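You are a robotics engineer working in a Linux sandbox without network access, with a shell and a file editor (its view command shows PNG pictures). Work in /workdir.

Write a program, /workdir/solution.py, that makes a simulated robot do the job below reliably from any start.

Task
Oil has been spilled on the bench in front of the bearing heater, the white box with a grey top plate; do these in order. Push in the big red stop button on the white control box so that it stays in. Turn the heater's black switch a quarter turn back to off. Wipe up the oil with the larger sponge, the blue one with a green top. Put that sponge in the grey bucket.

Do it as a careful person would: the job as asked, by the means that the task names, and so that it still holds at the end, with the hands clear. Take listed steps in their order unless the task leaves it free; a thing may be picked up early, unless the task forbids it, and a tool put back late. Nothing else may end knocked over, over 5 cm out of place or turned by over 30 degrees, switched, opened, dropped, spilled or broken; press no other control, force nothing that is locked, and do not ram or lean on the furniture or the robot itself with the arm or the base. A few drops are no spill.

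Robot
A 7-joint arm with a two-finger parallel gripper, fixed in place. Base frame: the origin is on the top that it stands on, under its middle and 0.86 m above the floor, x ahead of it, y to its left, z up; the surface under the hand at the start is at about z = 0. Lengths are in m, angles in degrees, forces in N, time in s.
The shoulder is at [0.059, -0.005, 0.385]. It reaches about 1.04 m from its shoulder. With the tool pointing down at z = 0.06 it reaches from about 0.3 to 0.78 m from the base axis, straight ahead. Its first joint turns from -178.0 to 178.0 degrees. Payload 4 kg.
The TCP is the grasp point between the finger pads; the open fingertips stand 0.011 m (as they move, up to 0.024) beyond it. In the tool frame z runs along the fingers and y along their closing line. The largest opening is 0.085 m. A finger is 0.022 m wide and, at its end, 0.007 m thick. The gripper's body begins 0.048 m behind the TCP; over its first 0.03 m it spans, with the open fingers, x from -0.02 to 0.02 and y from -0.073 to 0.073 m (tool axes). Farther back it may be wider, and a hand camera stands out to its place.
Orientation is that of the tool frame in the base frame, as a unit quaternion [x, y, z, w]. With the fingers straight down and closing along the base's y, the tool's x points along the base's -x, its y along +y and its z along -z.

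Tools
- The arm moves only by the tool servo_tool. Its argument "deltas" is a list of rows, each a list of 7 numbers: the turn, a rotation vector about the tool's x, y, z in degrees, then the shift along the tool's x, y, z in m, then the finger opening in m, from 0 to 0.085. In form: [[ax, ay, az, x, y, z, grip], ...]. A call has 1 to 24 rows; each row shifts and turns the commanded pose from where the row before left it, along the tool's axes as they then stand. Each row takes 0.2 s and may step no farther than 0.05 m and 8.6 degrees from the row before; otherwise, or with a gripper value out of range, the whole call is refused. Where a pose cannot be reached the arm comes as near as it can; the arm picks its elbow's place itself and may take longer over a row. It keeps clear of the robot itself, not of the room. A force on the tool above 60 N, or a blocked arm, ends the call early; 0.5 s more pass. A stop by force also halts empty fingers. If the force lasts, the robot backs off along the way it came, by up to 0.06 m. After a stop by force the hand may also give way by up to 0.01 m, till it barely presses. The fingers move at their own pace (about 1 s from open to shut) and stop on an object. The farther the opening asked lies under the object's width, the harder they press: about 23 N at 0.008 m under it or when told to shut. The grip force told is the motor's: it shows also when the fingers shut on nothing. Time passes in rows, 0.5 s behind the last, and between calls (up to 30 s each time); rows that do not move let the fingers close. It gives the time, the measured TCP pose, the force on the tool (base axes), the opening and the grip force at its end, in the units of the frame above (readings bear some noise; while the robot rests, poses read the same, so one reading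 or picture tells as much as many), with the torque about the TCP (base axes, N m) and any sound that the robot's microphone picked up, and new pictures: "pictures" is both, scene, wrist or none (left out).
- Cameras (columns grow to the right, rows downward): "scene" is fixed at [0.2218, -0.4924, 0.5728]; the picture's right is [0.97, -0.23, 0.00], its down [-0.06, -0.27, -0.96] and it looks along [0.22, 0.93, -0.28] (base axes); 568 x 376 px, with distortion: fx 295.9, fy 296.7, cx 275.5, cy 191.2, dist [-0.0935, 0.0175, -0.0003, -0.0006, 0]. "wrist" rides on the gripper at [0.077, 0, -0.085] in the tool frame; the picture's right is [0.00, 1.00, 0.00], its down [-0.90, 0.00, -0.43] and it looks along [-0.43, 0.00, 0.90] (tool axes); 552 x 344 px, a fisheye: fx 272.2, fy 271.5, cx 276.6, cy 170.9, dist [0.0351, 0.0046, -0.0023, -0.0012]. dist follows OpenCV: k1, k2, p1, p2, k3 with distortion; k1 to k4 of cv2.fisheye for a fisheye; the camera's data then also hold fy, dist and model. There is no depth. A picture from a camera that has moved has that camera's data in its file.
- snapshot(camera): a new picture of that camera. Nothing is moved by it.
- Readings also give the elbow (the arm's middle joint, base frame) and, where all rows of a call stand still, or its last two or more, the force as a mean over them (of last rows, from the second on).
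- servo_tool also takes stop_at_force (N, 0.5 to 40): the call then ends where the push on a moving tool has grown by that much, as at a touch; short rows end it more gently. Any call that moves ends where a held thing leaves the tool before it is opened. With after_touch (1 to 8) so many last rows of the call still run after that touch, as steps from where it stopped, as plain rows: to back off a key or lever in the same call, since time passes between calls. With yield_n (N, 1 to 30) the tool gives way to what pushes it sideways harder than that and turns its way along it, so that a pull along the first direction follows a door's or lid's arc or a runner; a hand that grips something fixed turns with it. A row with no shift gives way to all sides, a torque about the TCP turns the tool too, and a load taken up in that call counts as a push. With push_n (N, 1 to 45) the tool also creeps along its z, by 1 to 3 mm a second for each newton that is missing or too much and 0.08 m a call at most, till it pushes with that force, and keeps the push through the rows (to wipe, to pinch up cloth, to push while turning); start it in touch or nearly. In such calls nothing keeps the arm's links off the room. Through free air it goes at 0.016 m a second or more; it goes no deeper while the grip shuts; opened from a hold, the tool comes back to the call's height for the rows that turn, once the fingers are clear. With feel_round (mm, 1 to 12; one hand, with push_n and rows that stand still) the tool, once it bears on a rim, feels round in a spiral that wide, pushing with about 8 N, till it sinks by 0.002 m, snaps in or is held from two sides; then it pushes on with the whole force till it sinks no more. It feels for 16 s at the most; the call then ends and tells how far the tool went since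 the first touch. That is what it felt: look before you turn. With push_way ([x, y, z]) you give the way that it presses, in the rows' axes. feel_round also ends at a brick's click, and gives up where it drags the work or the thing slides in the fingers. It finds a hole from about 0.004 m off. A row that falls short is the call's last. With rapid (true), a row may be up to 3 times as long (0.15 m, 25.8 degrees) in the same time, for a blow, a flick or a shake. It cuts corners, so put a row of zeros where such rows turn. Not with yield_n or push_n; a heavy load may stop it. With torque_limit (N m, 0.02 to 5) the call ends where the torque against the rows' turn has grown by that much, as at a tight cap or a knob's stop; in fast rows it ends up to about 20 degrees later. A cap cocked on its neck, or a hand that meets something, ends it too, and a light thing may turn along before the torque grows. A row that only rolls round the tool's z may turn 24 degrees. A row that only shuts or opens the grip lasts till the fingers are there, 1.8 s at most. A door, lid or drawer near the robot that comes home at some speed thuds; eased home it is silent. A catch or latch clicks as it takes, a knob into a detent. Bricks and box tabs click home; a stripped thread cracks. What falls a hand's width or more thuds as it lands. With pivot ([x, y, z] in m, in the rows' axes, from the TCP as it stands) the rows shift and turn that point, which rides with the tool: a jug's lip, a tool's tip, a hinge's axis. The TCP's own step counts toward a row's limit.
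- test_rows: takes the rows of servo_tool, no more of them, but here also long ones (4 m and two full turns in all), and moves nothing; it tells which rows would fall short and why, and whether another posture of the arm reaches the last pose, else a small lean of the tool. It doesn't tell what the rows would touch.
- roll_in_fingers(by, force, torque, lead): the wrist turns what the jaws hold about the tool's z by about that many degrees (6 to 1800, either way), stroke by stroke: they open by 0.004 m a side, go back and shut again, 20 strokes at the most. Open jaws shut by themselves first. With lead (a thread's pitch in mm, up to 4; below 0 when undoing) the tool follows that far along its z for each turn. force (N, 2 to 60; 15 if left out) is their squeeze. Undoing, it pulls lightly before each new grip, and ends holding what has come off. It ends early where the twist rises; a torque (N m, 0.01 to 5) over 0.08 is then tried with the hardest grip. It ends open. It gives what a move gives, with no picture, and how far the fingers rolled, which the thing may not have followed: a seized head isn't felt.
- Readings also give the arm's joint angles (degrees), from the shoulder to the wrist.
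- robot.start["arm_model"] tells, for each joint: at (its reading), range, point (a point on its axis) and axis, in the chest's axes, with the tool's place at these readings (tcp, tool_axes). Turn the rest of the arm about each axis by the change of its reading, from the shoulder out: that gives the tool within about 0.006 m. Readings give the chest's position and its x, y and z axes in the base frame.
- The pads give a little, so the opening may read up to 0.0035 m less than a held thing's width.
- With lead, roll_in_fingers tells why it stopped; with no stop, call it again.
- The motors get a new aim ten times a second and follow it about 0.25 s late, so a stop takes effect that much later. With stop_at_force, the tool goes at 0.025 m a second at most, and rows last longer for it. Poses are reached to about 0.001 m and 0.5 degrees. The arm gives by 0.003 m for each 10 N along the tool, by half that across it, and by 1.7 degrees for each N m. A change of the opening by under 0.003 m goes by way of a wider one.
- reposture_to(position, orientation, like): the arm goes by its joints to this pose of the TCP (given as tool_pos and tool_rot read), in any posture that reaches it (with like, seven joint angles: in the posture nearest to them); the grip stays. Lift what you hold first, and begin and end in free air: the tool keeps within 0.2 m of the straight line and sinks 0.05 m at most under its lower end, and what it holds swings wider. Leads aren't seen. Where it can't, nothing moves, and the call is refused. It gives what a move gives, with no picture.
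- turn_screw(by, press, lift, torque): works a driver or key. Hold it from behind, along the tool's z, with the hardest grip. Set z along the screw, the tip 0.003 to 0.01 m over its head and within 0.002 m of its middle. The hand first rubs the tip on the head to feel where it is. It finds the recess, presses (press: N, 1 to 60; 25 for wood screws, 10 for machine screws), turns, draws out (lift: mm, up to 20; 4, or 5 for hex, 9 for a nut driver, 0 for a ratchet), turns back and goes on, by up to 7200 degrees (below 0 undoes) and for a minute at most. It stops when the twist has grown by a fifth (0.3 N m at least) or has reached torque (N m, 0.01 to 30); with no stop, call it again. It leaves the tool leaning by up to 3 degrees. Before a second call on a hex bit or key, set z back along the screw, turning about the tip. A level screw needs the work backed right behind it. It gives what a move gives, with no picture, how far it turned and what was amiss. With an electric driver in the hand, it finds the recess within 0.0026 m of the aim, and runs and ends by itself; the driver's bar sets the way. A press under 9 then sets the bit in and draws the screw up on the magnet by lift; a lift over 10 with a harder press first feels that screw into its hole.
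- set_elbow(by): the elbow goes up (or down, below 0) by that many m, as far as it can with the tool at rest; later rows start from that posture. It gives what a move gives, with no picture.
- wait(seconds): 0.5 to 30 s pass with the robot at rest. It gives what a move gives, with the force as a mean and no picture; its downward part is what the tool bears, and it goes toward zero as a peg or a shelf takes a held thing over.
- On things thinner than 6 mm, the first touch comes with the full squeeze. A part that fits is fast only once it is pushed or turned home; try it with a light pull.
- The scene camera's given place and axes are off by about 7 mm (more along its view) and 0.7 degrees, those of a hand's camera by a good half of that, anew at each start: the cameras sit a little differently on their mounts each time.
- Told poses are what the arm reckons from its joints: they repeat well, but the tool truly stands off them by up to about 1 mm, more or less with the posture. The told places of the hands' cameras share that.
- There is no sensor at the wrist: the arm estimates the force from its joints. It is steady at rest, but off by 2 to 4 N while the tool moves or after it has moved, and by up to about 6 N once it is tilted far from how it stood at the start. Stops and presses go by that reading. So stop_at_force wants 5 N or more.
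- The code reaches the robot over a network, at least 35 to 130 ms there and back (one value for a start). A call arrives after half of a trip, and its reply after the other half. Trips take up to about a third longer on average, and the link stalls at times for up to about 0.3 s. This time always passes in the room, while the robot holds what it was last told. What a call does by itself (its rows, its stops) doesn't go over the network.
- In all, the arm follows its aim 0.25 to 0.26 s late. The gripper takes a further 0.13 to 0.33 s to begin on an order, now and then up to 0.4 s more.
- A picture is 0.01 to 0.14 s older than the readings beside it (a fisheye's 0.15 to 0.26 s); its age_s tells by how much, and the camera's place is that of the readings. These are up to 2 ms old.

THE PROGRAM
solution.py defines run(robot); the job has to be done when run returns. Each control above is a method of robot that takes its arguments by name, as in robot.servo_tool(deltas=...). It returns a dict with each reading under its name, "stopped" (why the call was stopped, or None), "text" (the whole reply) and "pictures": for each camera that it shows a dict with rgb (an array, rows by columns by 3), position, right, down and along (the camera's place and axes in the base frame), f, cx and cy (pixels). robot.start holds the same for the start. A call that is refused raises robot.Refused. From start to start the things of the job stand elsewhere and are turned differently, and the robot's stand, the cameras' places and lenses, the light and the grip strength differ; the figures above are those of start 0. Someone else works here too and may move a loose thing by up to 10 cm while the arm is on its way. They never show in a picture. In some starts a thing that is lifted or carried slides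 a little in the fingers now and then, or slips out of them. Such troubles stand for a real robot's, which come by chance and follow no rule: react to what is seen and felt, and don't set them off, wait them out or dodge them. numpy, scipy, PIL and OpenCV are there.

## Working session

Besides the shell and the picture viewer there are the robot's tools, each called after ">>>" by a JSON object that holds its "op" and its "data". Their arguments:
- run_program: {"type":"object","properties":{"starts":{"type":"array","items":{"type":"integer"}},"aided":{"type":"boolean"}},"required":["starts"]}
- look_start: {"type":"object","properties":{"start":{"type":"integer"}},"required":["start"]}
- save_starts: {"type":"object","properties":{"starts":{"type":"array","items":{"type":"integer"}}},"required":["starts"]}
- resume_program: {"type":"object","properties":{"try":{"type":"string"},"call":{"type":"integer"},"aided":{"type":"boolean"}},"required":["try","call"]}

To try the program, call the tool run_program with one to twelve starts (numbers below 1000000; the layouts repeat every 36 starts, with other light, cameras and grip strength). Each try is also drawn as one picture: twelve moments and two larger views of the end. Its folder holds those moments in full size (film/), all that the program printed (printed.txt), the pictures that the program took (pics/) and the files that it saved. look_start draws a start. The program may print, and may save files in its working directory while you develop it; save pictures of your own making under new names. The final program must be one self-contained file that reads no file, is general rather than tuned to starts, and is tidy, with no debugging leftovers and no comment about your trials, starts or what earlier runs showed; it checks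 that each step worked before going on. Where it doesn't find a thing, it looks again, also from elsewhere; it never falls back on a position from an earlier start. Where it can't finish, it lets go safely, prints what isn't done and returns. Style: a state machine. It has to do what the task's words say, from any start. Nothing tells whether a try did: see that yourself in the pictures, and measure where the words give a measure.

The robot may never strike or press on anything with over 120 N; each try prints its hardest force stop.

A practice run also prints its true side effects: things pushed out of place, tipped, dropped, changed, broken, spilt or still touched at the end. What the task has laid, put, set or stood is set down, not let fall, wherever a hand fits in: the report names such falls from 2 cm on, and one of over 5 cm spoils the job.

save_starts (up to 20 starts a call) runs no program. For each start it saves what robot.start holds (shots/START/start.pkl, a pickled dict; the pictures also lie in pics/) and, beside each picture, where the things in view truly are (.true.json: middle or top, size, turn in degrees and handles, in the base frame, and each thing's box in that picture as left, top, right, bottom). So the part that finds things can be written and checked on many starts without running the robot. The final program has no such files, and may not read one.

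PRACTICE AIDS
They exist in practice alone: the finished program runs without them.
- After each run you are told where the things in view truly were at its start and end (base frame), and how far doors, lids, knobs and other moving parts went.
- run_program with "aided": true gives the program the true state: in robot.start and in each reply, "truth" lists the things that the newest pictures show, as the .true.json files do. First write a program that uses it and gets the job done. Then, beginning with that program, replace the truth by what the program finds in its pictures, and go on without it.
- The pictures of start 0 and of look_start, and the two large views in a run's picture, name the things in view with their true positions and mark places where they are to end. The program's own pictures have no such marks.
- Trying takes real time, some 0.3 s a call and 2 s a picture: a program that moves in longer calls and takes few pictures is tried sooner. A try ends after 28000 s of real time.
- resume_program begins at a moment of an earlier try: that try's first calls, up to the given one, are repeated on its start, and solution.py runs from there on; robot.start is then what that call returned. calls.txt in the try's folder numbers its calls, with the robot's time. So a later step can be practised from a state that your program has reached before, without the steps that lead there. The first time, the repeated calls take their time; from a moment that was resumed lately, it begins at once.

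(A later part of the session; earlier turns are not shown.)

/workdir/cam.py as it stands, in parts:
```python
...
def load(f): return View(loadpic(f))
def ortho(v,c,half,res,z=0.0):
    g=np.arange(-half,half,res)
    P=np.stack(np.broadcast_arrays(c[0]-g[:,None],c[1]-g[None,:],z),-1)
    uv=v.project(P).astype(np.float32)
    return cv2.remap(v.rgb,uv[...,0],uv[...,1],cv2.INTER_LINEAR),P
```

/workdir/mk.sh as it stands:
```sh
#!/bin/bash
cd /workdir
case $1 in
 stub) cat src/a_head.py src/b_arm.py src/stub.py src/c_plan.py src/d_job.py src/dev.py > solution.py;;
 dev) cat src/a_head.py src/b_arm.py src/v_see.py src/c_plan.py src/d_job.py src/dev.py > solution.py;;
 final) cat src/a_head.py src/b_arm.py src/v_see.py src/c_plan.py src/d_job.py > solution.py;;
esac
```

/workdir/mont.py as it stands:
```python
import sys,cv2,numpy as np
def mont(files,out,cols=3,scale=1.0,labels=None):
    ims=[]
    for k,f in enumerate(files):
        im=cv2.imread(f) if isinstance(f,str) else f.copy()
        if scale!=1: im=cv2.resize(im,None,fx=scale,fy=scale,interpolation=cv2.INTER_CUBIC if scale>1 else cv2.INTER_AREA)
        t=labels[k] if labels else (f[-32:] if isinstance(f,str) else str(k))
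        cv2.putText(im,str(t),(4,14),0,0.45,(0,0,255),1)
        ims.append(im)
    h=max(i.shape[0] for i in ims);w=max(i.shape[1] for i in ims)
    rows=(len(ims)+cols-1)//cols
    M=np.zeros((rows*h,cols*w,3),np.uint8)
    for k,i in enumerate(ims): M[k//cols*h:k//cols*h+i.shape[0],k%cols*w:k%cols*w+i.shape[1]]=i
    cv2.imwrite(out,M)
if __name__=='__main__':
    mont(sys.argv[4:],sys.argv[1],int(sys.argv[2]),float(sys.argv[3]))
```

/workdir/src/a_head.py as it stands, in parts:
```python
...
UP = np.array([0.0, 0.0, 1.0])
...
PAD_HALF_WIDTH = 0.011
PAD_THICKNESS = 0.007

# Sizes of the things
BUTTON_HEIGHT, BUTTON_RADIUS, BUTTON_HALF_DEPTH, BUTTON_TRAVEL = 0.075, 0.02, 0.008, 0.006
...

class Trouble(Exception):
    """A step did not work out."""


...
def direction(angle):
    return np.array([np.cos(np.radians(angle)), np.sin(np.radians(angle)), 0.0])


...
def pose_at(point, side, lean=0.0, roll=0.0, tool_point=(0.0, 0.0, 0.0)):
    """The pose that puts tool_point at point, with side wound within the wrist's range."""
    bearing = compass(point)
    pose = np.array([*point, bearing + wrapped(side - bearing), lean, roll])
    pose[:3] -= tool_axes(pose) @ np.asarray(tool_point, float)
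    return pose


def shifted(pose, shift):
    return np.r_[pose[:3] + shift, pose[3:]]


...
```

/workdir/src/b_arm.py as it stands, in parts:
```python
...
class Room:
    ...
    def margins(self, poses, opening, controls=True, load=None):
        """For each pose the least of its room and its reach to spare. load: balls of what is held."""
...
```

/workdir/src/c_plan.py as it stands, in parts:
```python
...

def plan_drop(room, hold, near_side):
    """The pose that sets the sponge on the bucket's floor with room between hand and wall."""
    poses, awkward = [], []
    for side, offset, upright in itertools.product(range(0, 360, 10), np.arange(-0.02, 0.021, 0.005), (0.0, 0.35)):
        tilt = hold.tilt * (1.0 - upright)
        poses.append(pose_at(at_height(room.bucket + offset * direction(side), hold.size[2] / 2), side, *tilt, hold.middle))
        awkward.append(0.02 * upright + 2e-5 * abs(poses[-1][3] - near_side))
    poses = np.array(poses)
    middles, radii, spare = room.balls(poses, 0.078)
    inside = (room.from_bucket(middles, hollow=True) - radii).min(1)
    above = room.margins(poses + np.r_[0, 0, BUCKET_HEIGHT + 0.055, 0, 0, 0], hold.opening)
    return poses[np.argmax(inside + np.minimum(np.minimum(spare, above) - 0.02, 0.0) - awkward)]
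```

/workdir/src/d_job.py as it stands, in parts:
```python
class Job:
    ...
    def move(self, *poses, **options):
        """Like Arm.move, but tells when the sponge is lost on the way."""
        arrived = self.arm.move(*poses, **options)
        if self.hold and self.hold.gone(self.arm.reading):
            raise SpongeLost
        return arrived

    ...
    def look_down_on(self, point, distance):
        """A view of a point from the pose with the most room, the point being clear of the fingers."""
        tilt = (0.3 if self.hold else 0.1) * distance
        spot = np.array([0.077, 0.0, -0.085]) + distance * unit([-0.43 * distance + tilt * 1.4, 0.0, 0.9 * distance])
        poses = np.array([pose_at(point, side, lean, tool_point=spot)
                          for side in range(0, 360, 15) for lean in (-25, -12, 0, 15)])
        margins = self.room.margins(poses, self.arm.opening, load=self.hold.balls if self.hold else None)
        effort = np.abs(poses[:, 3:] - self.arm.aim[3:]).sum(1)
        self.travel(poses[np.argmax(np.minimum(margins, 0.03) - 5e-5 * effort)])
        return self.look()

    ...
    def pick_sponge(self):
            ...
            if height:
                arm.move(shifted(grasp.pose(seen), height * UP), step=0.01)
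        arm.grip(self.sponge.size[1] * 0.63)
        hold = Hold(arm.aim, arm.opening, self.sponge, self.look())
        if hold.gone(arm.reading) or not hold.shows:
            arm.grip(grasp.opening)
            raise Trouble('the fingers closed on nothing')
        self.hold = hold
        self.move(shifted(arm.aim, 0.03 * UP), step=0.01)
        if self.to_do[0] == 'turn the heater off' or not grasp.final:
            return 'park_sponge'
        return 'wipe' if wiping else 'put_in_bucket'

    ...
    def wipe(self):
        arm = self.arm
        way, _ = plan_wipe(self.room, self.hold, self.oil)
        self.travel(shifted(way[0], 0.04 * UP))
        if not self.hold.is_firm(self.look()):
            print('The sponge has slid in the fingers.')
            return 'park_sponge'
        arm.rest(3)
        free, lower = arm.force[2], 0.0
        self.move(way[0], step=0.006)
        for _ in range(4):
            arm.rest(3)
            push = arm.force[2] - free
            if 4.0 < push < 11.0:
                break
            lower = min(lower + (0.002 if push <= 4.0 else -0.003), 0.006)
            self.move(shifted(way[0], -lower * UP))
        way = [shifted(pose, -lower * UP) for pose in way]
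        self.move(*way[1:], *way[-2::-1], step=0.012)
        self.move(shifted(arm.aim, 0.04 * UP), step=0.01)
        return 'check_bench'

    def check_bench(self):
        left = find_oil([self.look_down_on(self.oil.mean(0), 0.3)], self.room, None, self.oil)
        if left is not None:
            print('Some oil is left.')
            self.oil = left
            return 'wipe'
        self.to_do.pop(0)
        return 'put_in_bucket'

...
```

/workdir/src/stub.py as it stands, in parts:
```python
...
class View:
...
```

>>> {"op": "run_program", "data": {"starts": [10,15,20,21,23,33], "aided": true}}

```text
start 10: the program ran to its end; ended at 169 s after 109 calls; force stops 0; side effects: none; picture: runs/010_start10/film.png
truly, at the start (base frame, m): cell stop button middle [0.671, -0.049, 0.075], slid to 0.0 (shut 0.0, open 0.006); heater switch middle [0.708, 0.129, 0.045], turned to 90.0 degrees (shut 0.0, open 90.0); cleaning sponge middle [0.621, -0.018, 0.016]; bucket middle [0.399, 0.356, 0.133], turned -41.0 degrees; bucket handle middle [0.313, 0.255, 0.238], turned to 93.0 degrees (shut 93.0, open -93.0)
truly, at the end (base frame, m): cell stop button middle [0.675, -0.053, 0.075], slid to 0.006 (shut 0.0, open 0.006); heater switch middle [0.708, 0.129, 0.045], turned to -0.0 degrees (shut 0.0, open 90.0); cleaning sponge middle [0.4, 0.349, 0.02]; bucket middle [0.399, 0.356, 0.133], turned -41.0 degrees; bucket handle middle [0.313, 0.255, 0.238], turned to 93.0 degrees (shut 93.0, open -93.0)
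truly, parts that move: cell stop button slides from 0 (shut) to 6 (open) mm: 0 at the start, 0 to 6 on the way, 6 at the end; heater switch turns from 0 (shut) to 90 (open) degrees: 90 at the start, -0 to 90 on the way, -0 at the end; bucket handle turns from 93 (shut) to -93 (open) degrees: 93 at the start, 93 to 93 on the way, 93 at the end; reset button slides from 0 (shut) to 4 (open) mm: -0 at the start, -0 to -0 on the way, -0 at the end; bench scale tare button slides from 0 (shut) to 2 (open) mm: -0 at the start, -0 to -0 on the way, -0 at the end; gauge lifting handle slides from 0 (shut) to 42 (open) mm: -0 at the start, -0 to -0 on the way, -0 at the end; degreaser spray bottle trigger turns from 0 (shut) to 20 (open) degrees: -0 at the start, -0 to -0 on the way, -0 at the end
The stop button stands 5.7 mm deeper; heard: click.
The switch points to 51.7 degrees.
The switch points to -0.0 degrees.
The job is done.
survey press_button find_switch turn_switch turn_switch pick_sponge park_sponge pick_sponge wipe check_bench put_in_bucket check_bucket

start 15: the program ran to its end; ended at 148 s after 106 calls; force stops 0; side effects: none; picture: runs/010_start15/film.png
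truly, at the start (base frame, m): cell stop button middle [0.742, 0.022, 0.075], slid to 0.0 (shut 0.0, open 0.006); heater switch middle [0.779, 0.2, 0.045], turned to 90.0 degrees (shut 0.0, open 90.0); cleaning sponge middle [0.696, 0.244, 0.016]; bucket middle [0.549, 0.447, 0.133], turned 131.0 degrees
truly, at the end (base frame, m): cell stop button middle [0.746, 0.018, 0.075], slid to 0.006 (shut 0.0, open 0.006); heater switch middle [0.779, 0.2, 0.045], turned to -0.0 degrees (shut 0.0, open 90.0); cleaning sponge middle [0.551, 0.455, 0.02]; bucket middle [0.549, 0.447, 0.133], turned 131.0 degrees; bucket handle middle [0.648, 0.535, 0.238], turned to 93.0 degrees (shut 93.0, open -93.0); aluminium blank middle [0.813, 0.531, 0.01], turned -130.0 degrees
truly, parts that move: cell stop button slides from 0 (shut) to 6 (open) mm: 0 at the start, 0 to 6 on the way, 6 at the end; heater switch turns from 0 (shut) to 90 (open) degrees: 90 at the start, -0 to 90 on the way, -0 at the end; bucket handle turns from 93 (shut) to -93 (open) degrees: 93 at the start, 93 to 93 on the way, 93 at the end; degreaser spray bottle trigger turns from 0 (shut) to 20 (open) degrees: -0 at the start, -0 to -0 on the way, -0 at the end; bench scale tare button slides from 0 (shut) to 2 (open) mm: -0 at the start, -0 to -0 on the way, -0 at the end; reset button slides from 0 (shut) to 4 (open) mm: -0 at the start, -0 to -0 on the way, -0 at the end; gauge lifting handle slides from 0 (shut) to 42 (open) mm: -0 at the start, -0 to -0 on the way, -0 at the end
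The stop button stands 5.7 mm deeper; heard: click.
The switch points to -0.0 degrees.
The job is done.
survey press_button find_switch pick_sponge park_sponge find_switch turn_switch pick_sponge wipe check_bench put_in_bucket check_bucket

start 20: the program ran to its end; ended at 152 s after 105 calls; force stops 0; side effects: none; picture: runs/010_start20/film.png
truly, at the start (base frame, m): cell stop button middle [0.671, -0.049, 0.075], slid to 0.0 (shut 0.0, open 0.006); heater switch middle [0.708, 0.129, 0.045], turned to 90.0 degrees (shut 0.0, open 90.0); cleaning sponge middle [0.616, 0.121, 0.016]; bucket middle [0.351, 0.267, 0.133], turned 129.0 degrees; bucket handle middle [0.455, 0.35, 0.238], turned to 93.0 degrees (shut 93.0, open -93.0)
truly, at the end (base frame, m): cell stop button middle [0.675, -0.053, 0.075], slid to 0.006 (shut 0.0, open 0.006); heater switch middle [0.708, 0.129, 0.045], turned to 0.0 degrees (shut 0.0, open 90.0); cleaning sponge middle [0.355, 0.258, 0.02]; bucket middle [0.351, 0.267, 0.133], turned 129.0 degrees; bucket handle middle [0.455, 0.35, 0.238], turned to 93.0 degrees (shut 93.0, open -93.0); dowel pin middle [0.318, 0.035, 0.028], turned -45.0 degrees; dowel pin middle [0.258, 0.018, 0.036], turned -45.0 degrees; dowel pin middle [0.226, -0.014, 0.036], turned -45.0 degrees; oiling sponge middle [0.412, -0.027, 0.015]
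truly, parts that move: cell stop button slides from 0 (shut) to 6 (open) mm: 0 at the start, 0 to 6 on the way, 6 at the end; heater switch turns from 0 (shut) to 90 (open) degrees: 90 at the start, -0 to 90 on the way, 0 at the end; bucket handle turns from 93 (shut) to -93 (open) degrees: 93 at the start, 93 to 93 on the way, 93 at the end; reset button slides from 0 (shut) to 4 (open) mm: -0 at the start, -0 to -0 on the way, -0 at the end; bench scale tare button slides from 0 (shut) to 2 (open) mm: -0 at the start, -0 to -0 on the way, -0 at the end; gauge lifting handle slides from 0 (shut) to 42 (open) mm: -0 at the start, -0 to -0 on the way, -0 at the end; degreaser spray bottle trigger turns from 0 (shut) to 20 (open) degrees: -0 at the start, -0 to -0 on the way, -0 at the end; marker start button slides from 0 (shut) to 4 (open) mm: -0 at the start, -0 to -0 on the way, -0 at the end
The stop button stands 5.7 mm deeper; heard: click.
The switch points to 0.0 degrees.
The job is done.
survey press_button find_switch pick_sponge park_sponge find_switch turn_switch pick_sponge wipe check_bench put_in_bucket check_bucket

start 21: the program ran to its end; ended at 131 s after 88 calls; force stops 0; side effects: none; picture: runs/010_start21/film.png
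truly, at the start (base frame, m): cell stop button middle [0.671, -0.049, 0.075], slid to 0.0 (shut 0.0, open 0.006); heater switch middle [0.708, 0.129, 0.045], turned to 90.0 degrees (shut 0.0, open 90.0); cleaning sponge middle [0.588, -0.02, 0.016]; bucket middle [0.358, 0.297, 0.133], turned 150.0 degrees; bucket handle middle [0.425, 0.412, 0.238], turned to 93.0 degrees (shut 93.0, open -93.0)
truly, at the end (base frame, m): cell stop button middle [0.675, -0.053, 0.075], slid to 0.006 (shut 0.0, open 0.006); heater switch middle [0.708, 0.129, 0.045], turned to 0.4 degrees (shut 0.0, open 90.0); cleaning sponge middle [0.37, 0.279, 0.02]; bucket middle [0.358, 0.297, 0.133], turned 150.0 degrees; bucket handle middle [0.425, 0.412, 0.238], turned to 93.0 degrees (shut 93.0, open -93.0); dowel pin middle [0.318, 0.035, 0.028], turned -45.0 degrees; dowel pin middle [0.258, 0.018, 0.036], turned -45.0 degrees
truly, parts that move: cell stop button slides from 0 (shut) to 6 (open) mm: 0 at the start, 0 to 6 on the way, 6 at the end; heater switch turns from 0 (shut) to 90 (open) degrees: 90 at the start, -0 to 90 on the way, 0.4 at the end; bucket handle turns from 93 (shut) to -93 (open) degrees: 93 at the start, 93 to 93 on the way, 93 at the end; reset button slides from 0 (shut) to 4 (open) mm: -0 at the start, -0 to -0 on the way, -0 at the end; bench scale tare button slides from 0 (shut) to 2 (open) mm: -0 at the start, -0 to -0 on the way, -0 at the end; gauge lifting handle slides from 0 (shut) to 42 (open) mm: -0 at the start, -0 to -0 on the way, -0 at the end; degreaser spray bottle trigger turns from 0 (shut) to 20 (open) degrees: -0 at the start, -0 to -0 on the way, -0 at the end; middle bench drawer slides from 0 (shut) to 380 (open) mm: 0 at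 the start, 0 to 0 on the way, 0 at the end
The stop button stands 5.7 mm deeper; heard: click.
The switch points to 52.0 degrees.
The switch points to 0.4 degrees.
The job is done.
survey press_button find_switch turn_switch turn_switch pick_sponge wipe check_bench put_in_bucket check_bucket

start 23: the program ran to its end; ended at 174 s after 113 calls; force stops 0; side effects: none; picture: runs/010_start23/film.png
truly, at the start (base frame, m): cell stop button middle [0.671, -0.049, 0.075], slid to 0.0 (shut 0.0, open 0.006); heater switch middle [0.708, 0.129, 0.045], turned to 90.0 degrees (shut 0.0, open 90.0); cleaning sponge middle [0.651, 0.123, 0.016]; bucket middle [0.385, 0.351, 0.133], turned -100.0 degrees; bucket handle middle [0.254, 0.375, 0.238], turned to 93.0 degrees (shut 93.0, open -93.0)
truly, at the end (base frame, m): cell stop button middle [0.675, -0.053, 0.075], slid to 0.006 (shut 0.0, open 0.006); heater switch middle [0.708, 0.129, 0.045], turned to -0.0 degrees (shut 0.0, open 90.0); cleaning sponge middle [0.38, 0.354, 0.02]; bucket middle [0.385, 0.351, 0.133], turned -100.0 degrees; bucket handle middle [0.254, 0.375, 0.238], turned to 93.0 degrees (shut 93.0, open -93.0)
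truly, parts that move: cell stop button slides from 0 (shut) to 6 (open) mm: 0 at the start, 0 to 6 on the way, 6 at the end; heater switch turns from 0 (shut) to 90 (open) degrees: 90 at the start, -0 to 90 on the way, -0 at the end; bucket handle turns from 93 (shut) to -93 (open) degrees: 93 at the start, 93 to 93 on the way, 93 at the end; reset button slides from 0 (shut) to 4 (open) mm: -0 at the start, -0 to -0 on the way, -0 at the end; bench scale tare button slides from 0 (shut) to 2 (open) mm: -0 at the start, -0 to -0 on the way, -0 at the end; gauge lifting handle slides from 0 (shut) to 42 (open) mm: -0 at the start, -0 to -0 on the way, -0 at the end; degreaser spray bottle trigger turns from 0 (shut) to 20 (open) degrees: -0 at the start, -0 to -0 on the way, -0 at the end
The stop button stands 5.7 mm deeper; heard: click.
The switch points to 52.3 degrees.
The switch points to -0.0 degrees.
The job is done.
survey press_button find_switch pick_sponge park_sponge find_switch turn_switch turn_switch pick_sponge wipe check_bench put_in_bucket check_bucket

start 33: the program ran to its end; ended at 126 s after 89 calls; force stops 0; side effects: none; picture: runs/010_start33/film.png
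truly, at the start (base frame, m): cell stop button middle [0.671, -0.049, 0.075], slid to 0.0 (shut 0.0, open 0.006); heater switch middle [0.708, 0.129, 0.045], turned to 90.0 degrees (shut 0.0, open 90.0); cleaning sponge middle [0.685, 0.025, 0.017]; bucket middle [0.329, 0.336, 0.133], turned -59.0 degrees; bucket handle middle [0.215, 0.268, 0.238], turned to 93.0 degrees (shut 93.0, open -93.0)
truly, at the end (base frame, m): cell stop button middle [0.675, -0.053, 0.075], slid to 0.006 (shut 0.0, open 0.006); heater switch middle [0.708, 0.129, 0.045], turned to -0.0 degrees (shut 0.0, open 90.0); cleaning sponge middle [0.347, 0.346, 0.02]; bucket middle [0.329, 0.336, 0.133], turned -59.0 degrees; bucket handle middle [0.215, 0.268, 0.238], turned to 93.0 degrees (shut 93.0, open -93.0); dowel pin middle [0.318, 0.035, 0.028], turned -45.0 degrees
truly, parts that move: cell stop button slides from 0 (shut) to 6 (open) mm: 0 at the start, 0 to 6 on the way, 6 at the end; heater switch turns from 0 (shut) to 90 (open) degrees: 90 at the start, -0 to 90 on the way, -0 at the end; bucket handle turns from 93 (shut) to -93 (open) degrees: 93 at the start, 93 to 93 on the way, 93 at the end; reset button slides from 0 (shut) to 4 (open) mm: -0 at the start, -0 to -0 on the way, -0 at the end; bench scale tare button slides from 0 (shut) to 2 (open) mm: -0 at the start, -0 to -0 on the way, -0 at the end; gauge lifting handle slides from 0 (shut) to 42 (open) mm: -0 at the start, -0 to -0 on the way, -0 at the end; degreaser spray bottle trigger turns from 0 (shut) to 20 (open) degrees: -0 at the start, -0 to -0 on the way, -0 at the end
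The stop button stands 5.7 mm deeper; heard: click.
The switch points to 51.4 degrees.
The switch points to -0.0 degrees.
The job is done.
survey press_button find_switch turn_switch turn_switch pick_sponge wipe check_bench put_in_bucket check_bucket
```

```bash
cd /workdir && cat > data.py <<'E'
import pickle,glob,cv2,numpy as np
from mont import mont
def loadrun(d):
    st,L=pickle.load(open(d+'/views.pkl','rb'))
    for e in L:
        e['pic']['rgb']=cv2.imdecode(np.frombuffer(e['pic'].pop('png'),np.uint8),1)
    return st,L
def runs(pat='*'):
    return sorted(d[:-10] for d in glob.glob(f'/workdir/runs/{pat}/views.pkl'))
if __name__=='__main__':
    import sys
    st,L=loadrun(sys.argv[1]); idx=[int(a) for a in sys.argv[4:]] or range(len(L))
    mont([np.ascontiguousarray(L[i]['pic']['rgb'][...,::-1]) for i in idx],'v/a.png',int(sys.argv[2]),float(sys.argv[3]),[f"{i} {L[i]['state']}" for i in idx])
E
python3 data.py runs/010_start23 4 0.8
```

```text
(no output)
```

View /workdir/v/a.png

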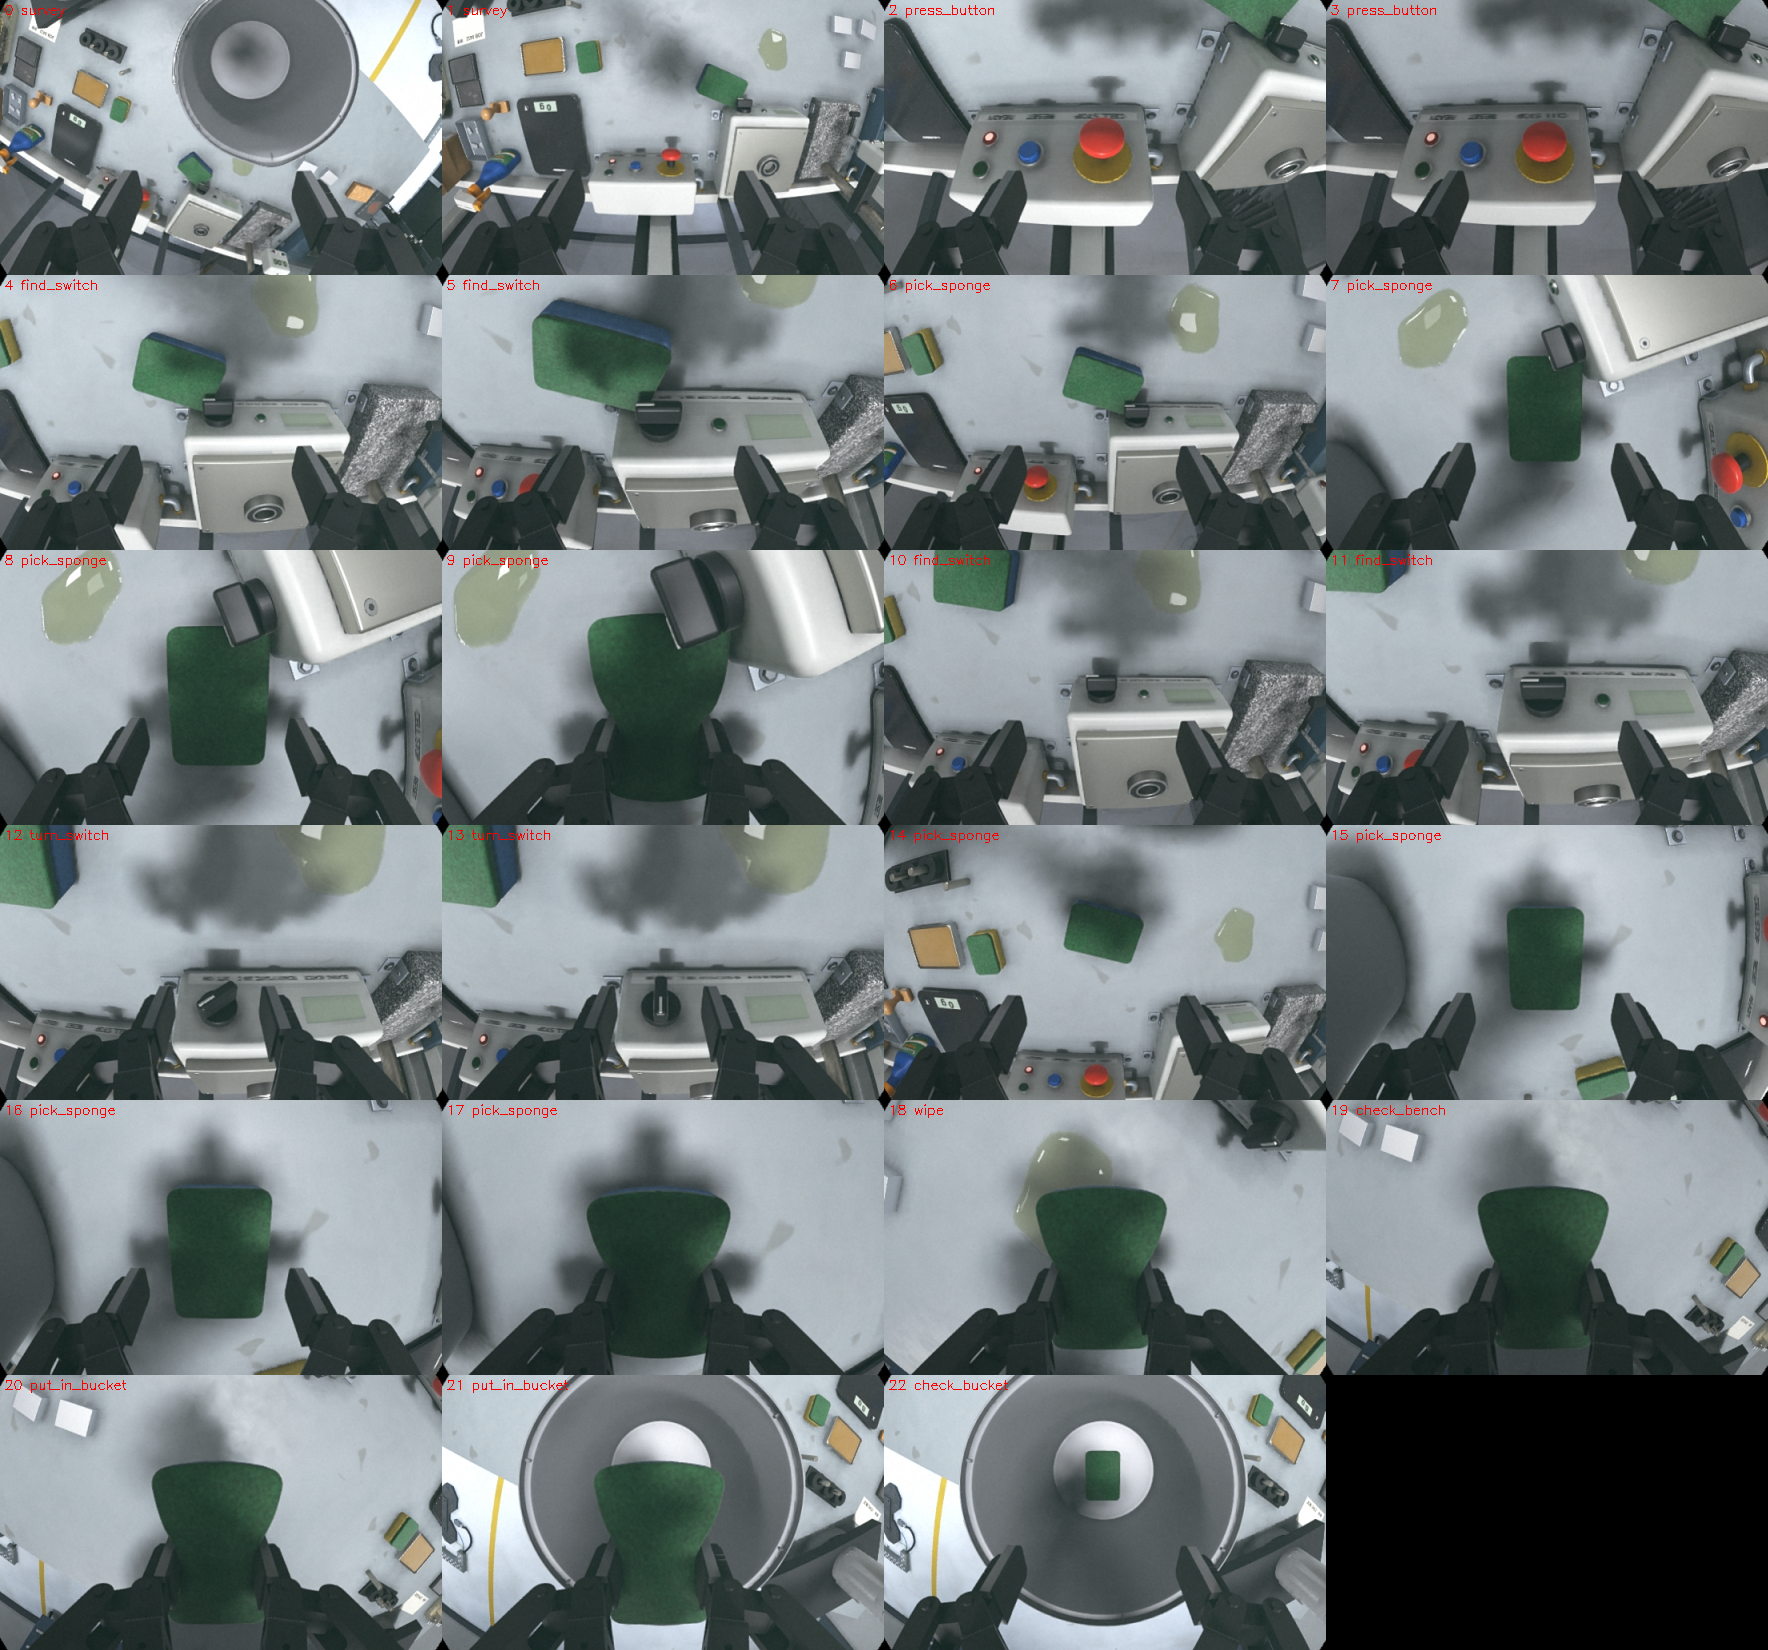

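```bash
cd /workdir && cat > t9.py <<'E'
from data import *; from cam import *
ims=[];lab=[]
n=np.array([1,-1,0])/2**.5;t=np.array([1,1,0])/2**.5
for d in runs():
    st,L=loadrun(d)
    k=np.array(L[-1]['truth']['heater switch']['pivot']); c=k-0.131*n+0.075*t
    for e in [L[1]]+[e for e in L if e['state']=='check_bench'][:1]:
        o,P=ortho(View(e['pic']),c,0.11,0.001); ims.append(np.ascontiguousarray(o[...,::-1])); lab.append(d[-8:])
    sp=[tuple(e['truth']['cleaning sponge']['centre']) for e in L]
    print(d[-12:],sorted(set(sp),key=sp.index)[:4])
mont(ims,'v/a.png',8,1.0,lab)
E
python3 t9.py
```

```text
s/009_start0 [(0.61, 0.023, 0.016), (0.611, 0.023, 0.016), (0.659, 0.226, 0.048), (0.571, 0.206, 0.167)]
s/009_start2 [(0.528, 0.062, 0.016), (0.529, 0.062, 0.016), (0.695, 0.262, 0.046), (0.595, 0.271, 0.166)]
/010_start10 [(0.621, -0.018, 0.016), (0.623, -0.018, 0.016), (0.519, 0.122, 0.016), (0.714, 0.235, 0.047)]
/010_start15 [(0.696, 0.244, 0.016), (0.697, 0.245, 0.016), (0.588, 0.194, 0.016), (0.589, 0.195, 0.016)]
/010_start20 [(0.616, 0.121, 0.016), (0.617, 0.121, 0.016), (0.519, 0.121, 0.016), (0.52, 0.122, 0.016)]
/010_start21 [(0.588, -0.02, 0.016), (0.591, -0.02, 0.016), (0.635, 0.292, 0.049), (0.622, 0.36, 0.166)]
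/010_start23 [(0.651, 0.123, 0.016), (0.653, 0.123, 0.016), (0.518, 0.122, 0.016), (0.519, 0.123, 0.016)]
/010_start33 [(0.685, 0.025, 0.017), (0.686, 0.024, 0.016), (0.669, 0.222, 0.05), (0.581, 0.21, 0.166)]
```

View /workdir/v/a.png

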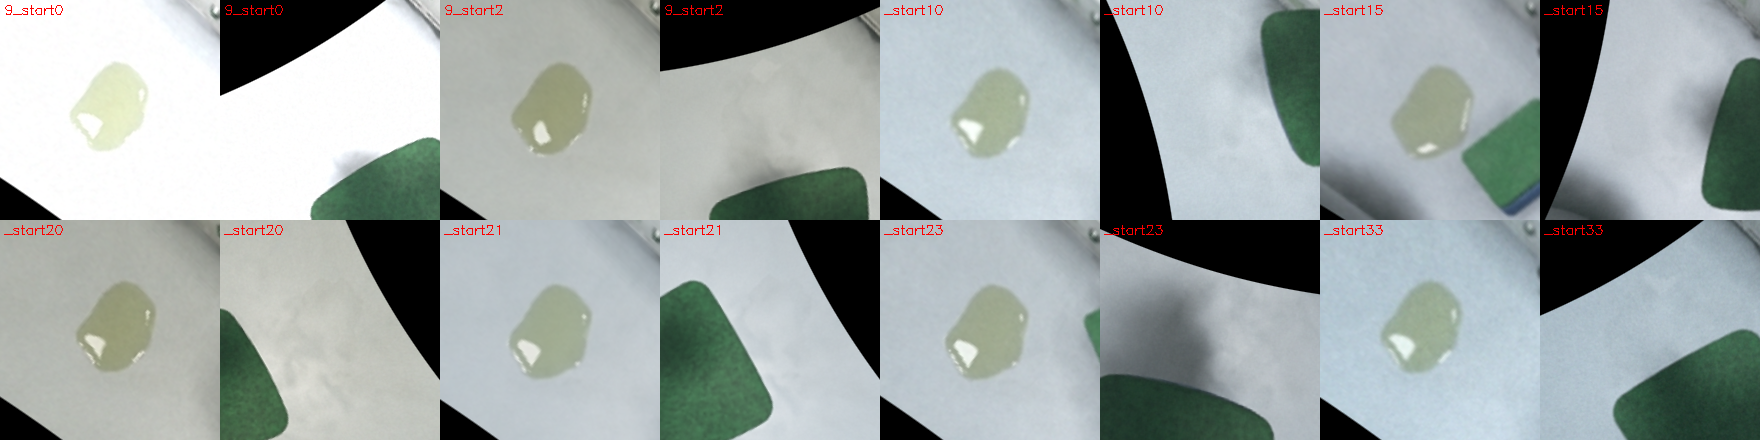

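```bash
cd /workdir && python3 - <<'E'
s=open('src/d_job.py').read()
old=s[s.index("        tilt = (0.3 if self.hold"):s.index("        poses = np.array([pose_at(point, side, lean, tool_point=spot)")]
new='''        slant = np.radians(2.0 if self.hold else 16.0)
        spot = CAMERA_PLACE + distance * np.array([-np.sin(slant), 0.0, np.cos(slant)])
'''
s=s.replace(old,new).replace("self.look_down_on(self.oil.mean(0), 0.3)","self.look_down_on(self.oil.mean(0), 0.36)")
open('src/d_job.py','w').write(s)
s=open('src/a_head.py').read()
s=s.replace("PAD_THICKNESS = 0.007\n","PAD_THICKNESS = 0.007\nCAMERA_PLACE = np.array([0.077, 0.0, -0.085])\n")
open('src/a_head.py','w').write(s)
E
./mk.sh stub; cat >> solution.py <<'E'

_fo=find_oil; CNT=[0]
def find_oil(v,room,sp,near=None):
    if near is not None:
        CNT[0]+=1
        if CNT[0]>3: return None
    return _fo(v,room,sp)
E
```

```text
(no output)
```

>>> {"op": "run_program", "data": {"starts": [38], "aided": true}}

```text
start 38: the program ran to its end; ended at 220 s after 138 calls; force stops 0; side effects: none; picture: runs/011_start38/film.png
truly, at the start (base frame, m): cell stop button middle [0.706, -0.013, 0.075], slid to 0.0 (shut 0.0, open 0.006); heater switch middle [0.744, 0.164, 0.045], turned to 90.0 degrees (shut 0.0, open 90.0); cleaning sponge middle [0.528, 0.062, 0.016]; bucket middle [0.33, 0.325, 0.133], turned 62.0 degrees; bucket handle middle [0.447, 0.261, 0.238], turned to 93.0 degrees (shut 93.0, open -93.0)
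truly, at the end (base frame, m): cell stop button middle [0.711, -0.018, 0.075], slid to 0.006 (shut 0.0, open 0.006); heater switch middle [0.744, 0.164, 0.045], turned to -0.0 degrees (shut 0.0, open 90.0); cleaning sponge middle [0.346, 0.329, 0.02]; bucket middle [0.33, 0.325, 0.133], turned 62.0 degrees; bucket handle middle [0.447, 0.261, 0.238], turned to 93.0 degrees (shut 93.0, open -93.0); dowel pin middle [0.354, 0.071, 0.028], turned -45.0 degrees; dowel pin middle [0.293, 0.053, 0.036], turned -45.0 degrees; dowel pin middle [0.262, 0.021, 0.036], turned -45.0 degrees
truly, parts that move: cell stop button slides from 0 (shut) to 6 (open) mm: 0 at the start, 0 to 6 on the way, 6 at the end; heater switch turns from 0 (shut) to 90 (open) degrees: 90 at the start, -0 to 90 on the way, -0 at the end; bucket handle turns from 93 (shut) to -93 (open) degrees: 93 at the start, 93 to 93 on the way, 93 at the end; reset button slides from 0 (shut) to 4 (open) mm: -0 at the start, -0 to -0 on the way, -0 at the end; bench scale tare button slides from 0 (shut) to 2 (open) mm: -0 at the start, -0 to -0 on the way, -0 at the end; gauge lifting handle slides from 0 (shut) to 42 (open) mm: -0 at the start, -0 to -0 on the way, -0 at the end
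The stop button stands 7.1 mm deeper; heard: click.
The switch points to 51.7 degrees.
The switch points to -0.0 degrees.
Some oil is left.
Some oil is left.
Some oil is left.
The job is done.
survey press_button find_switch turn_switch turn_switch pick_sponge wipe check_bench wipe check_bench wipe check_bench wipe check_bench put_in_bucket check_bucket
```

```bash
cd /workdir && cat > t9.py <<'E'
from data import *; from cam import *
ims=[];lab=[]
n=np.array([1,-1,0])/2**.5;t=np.array([1,1,0])/2**.5
for d in runs('*_start38'):
    st,L=loadrun(d)
    k=np.array(L[-1]['truth']['heater switch']['pivot']); c=k-0.131*n+0.075*t
    E=[L[1]]+[e for e in L if e['state']=='check_bench']
    for e in E:
        o,P=ortho(View(e['pic']),c,0.11,0.0006); ims.append(np.ascontiguousarray(o[...,::-1])); lab.append(d[-8:])
    for im in ims[:]:
        m=np.median(im[120:240,120:240].reshape(-1,3),0); ims.append(np.clip((im-m)*5+128,0,255).astype(np.uint8)); lab.append('x5')
mont(ims,'v/a.png',5,1.0,lab)
E
python3 t9.py
```

```text
(no output)
```

View /workdir/v/a.png

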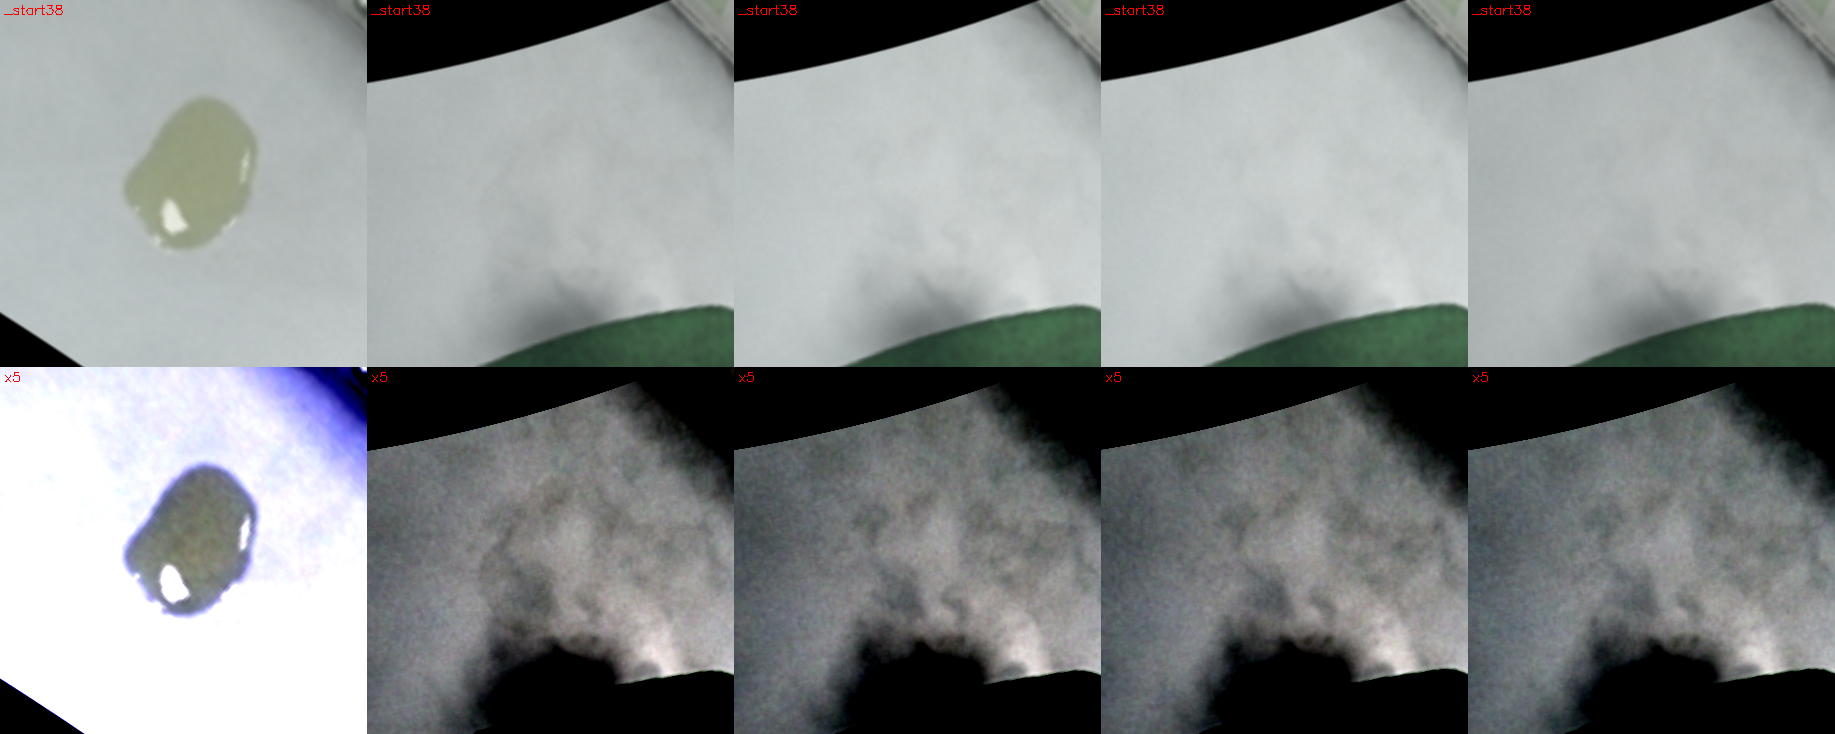

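```bash
cd /workdir && python3 - <<'E'
s=open('src/d_job.py').read()
s=s.replace("""        self.move(*way[1:], *way[-2::-1], step=0.012)
""","""        for _ in range(WIPE_ROUNDS):
            self.move(*way[1:], *way[-2::-1], step=0.012)
""")
s=s.replace("""        self.move(shifted(arm.aim, 0.03 * UP), step=0.01)
        if self.to_do[0]""","""        self.move(*plan_lift(room, hold, arm.aim), step=0.01)
        if self.to_do[0]""")
open('src/d_job.py','w').write(s)
s=open('src/a_head.py').read()
s=s.replace("\n\nclass Trouble","\nWIPE_ROUNDS = 2\n\n\nclass Trouble")
open('src/a_head.py','w').write(s)
s=open('src/c_plan.py').read()
s=s.replace("def plan_drop",'''def plan_lift(room, hold, pose):
    """The way off the bench, first out from under the controls if the sponge lies under one."""
    for out in (0.0, 0.015, 0.03):
        low = shifted(pose, 0.004 * UP - out * direction(room.inward))
        way = [low, shifted(low, 0.035 * UP)]
        if room.margins(way, hold.opening, load=hold.balls).min() > 0.004:
            return way
    return [shifted(pose, 0.035 * UP)]


def plan_drop''')
open('src/c_plan.py','w').write(s)
E
./mk.sh stub
```

```text
(no output)
```

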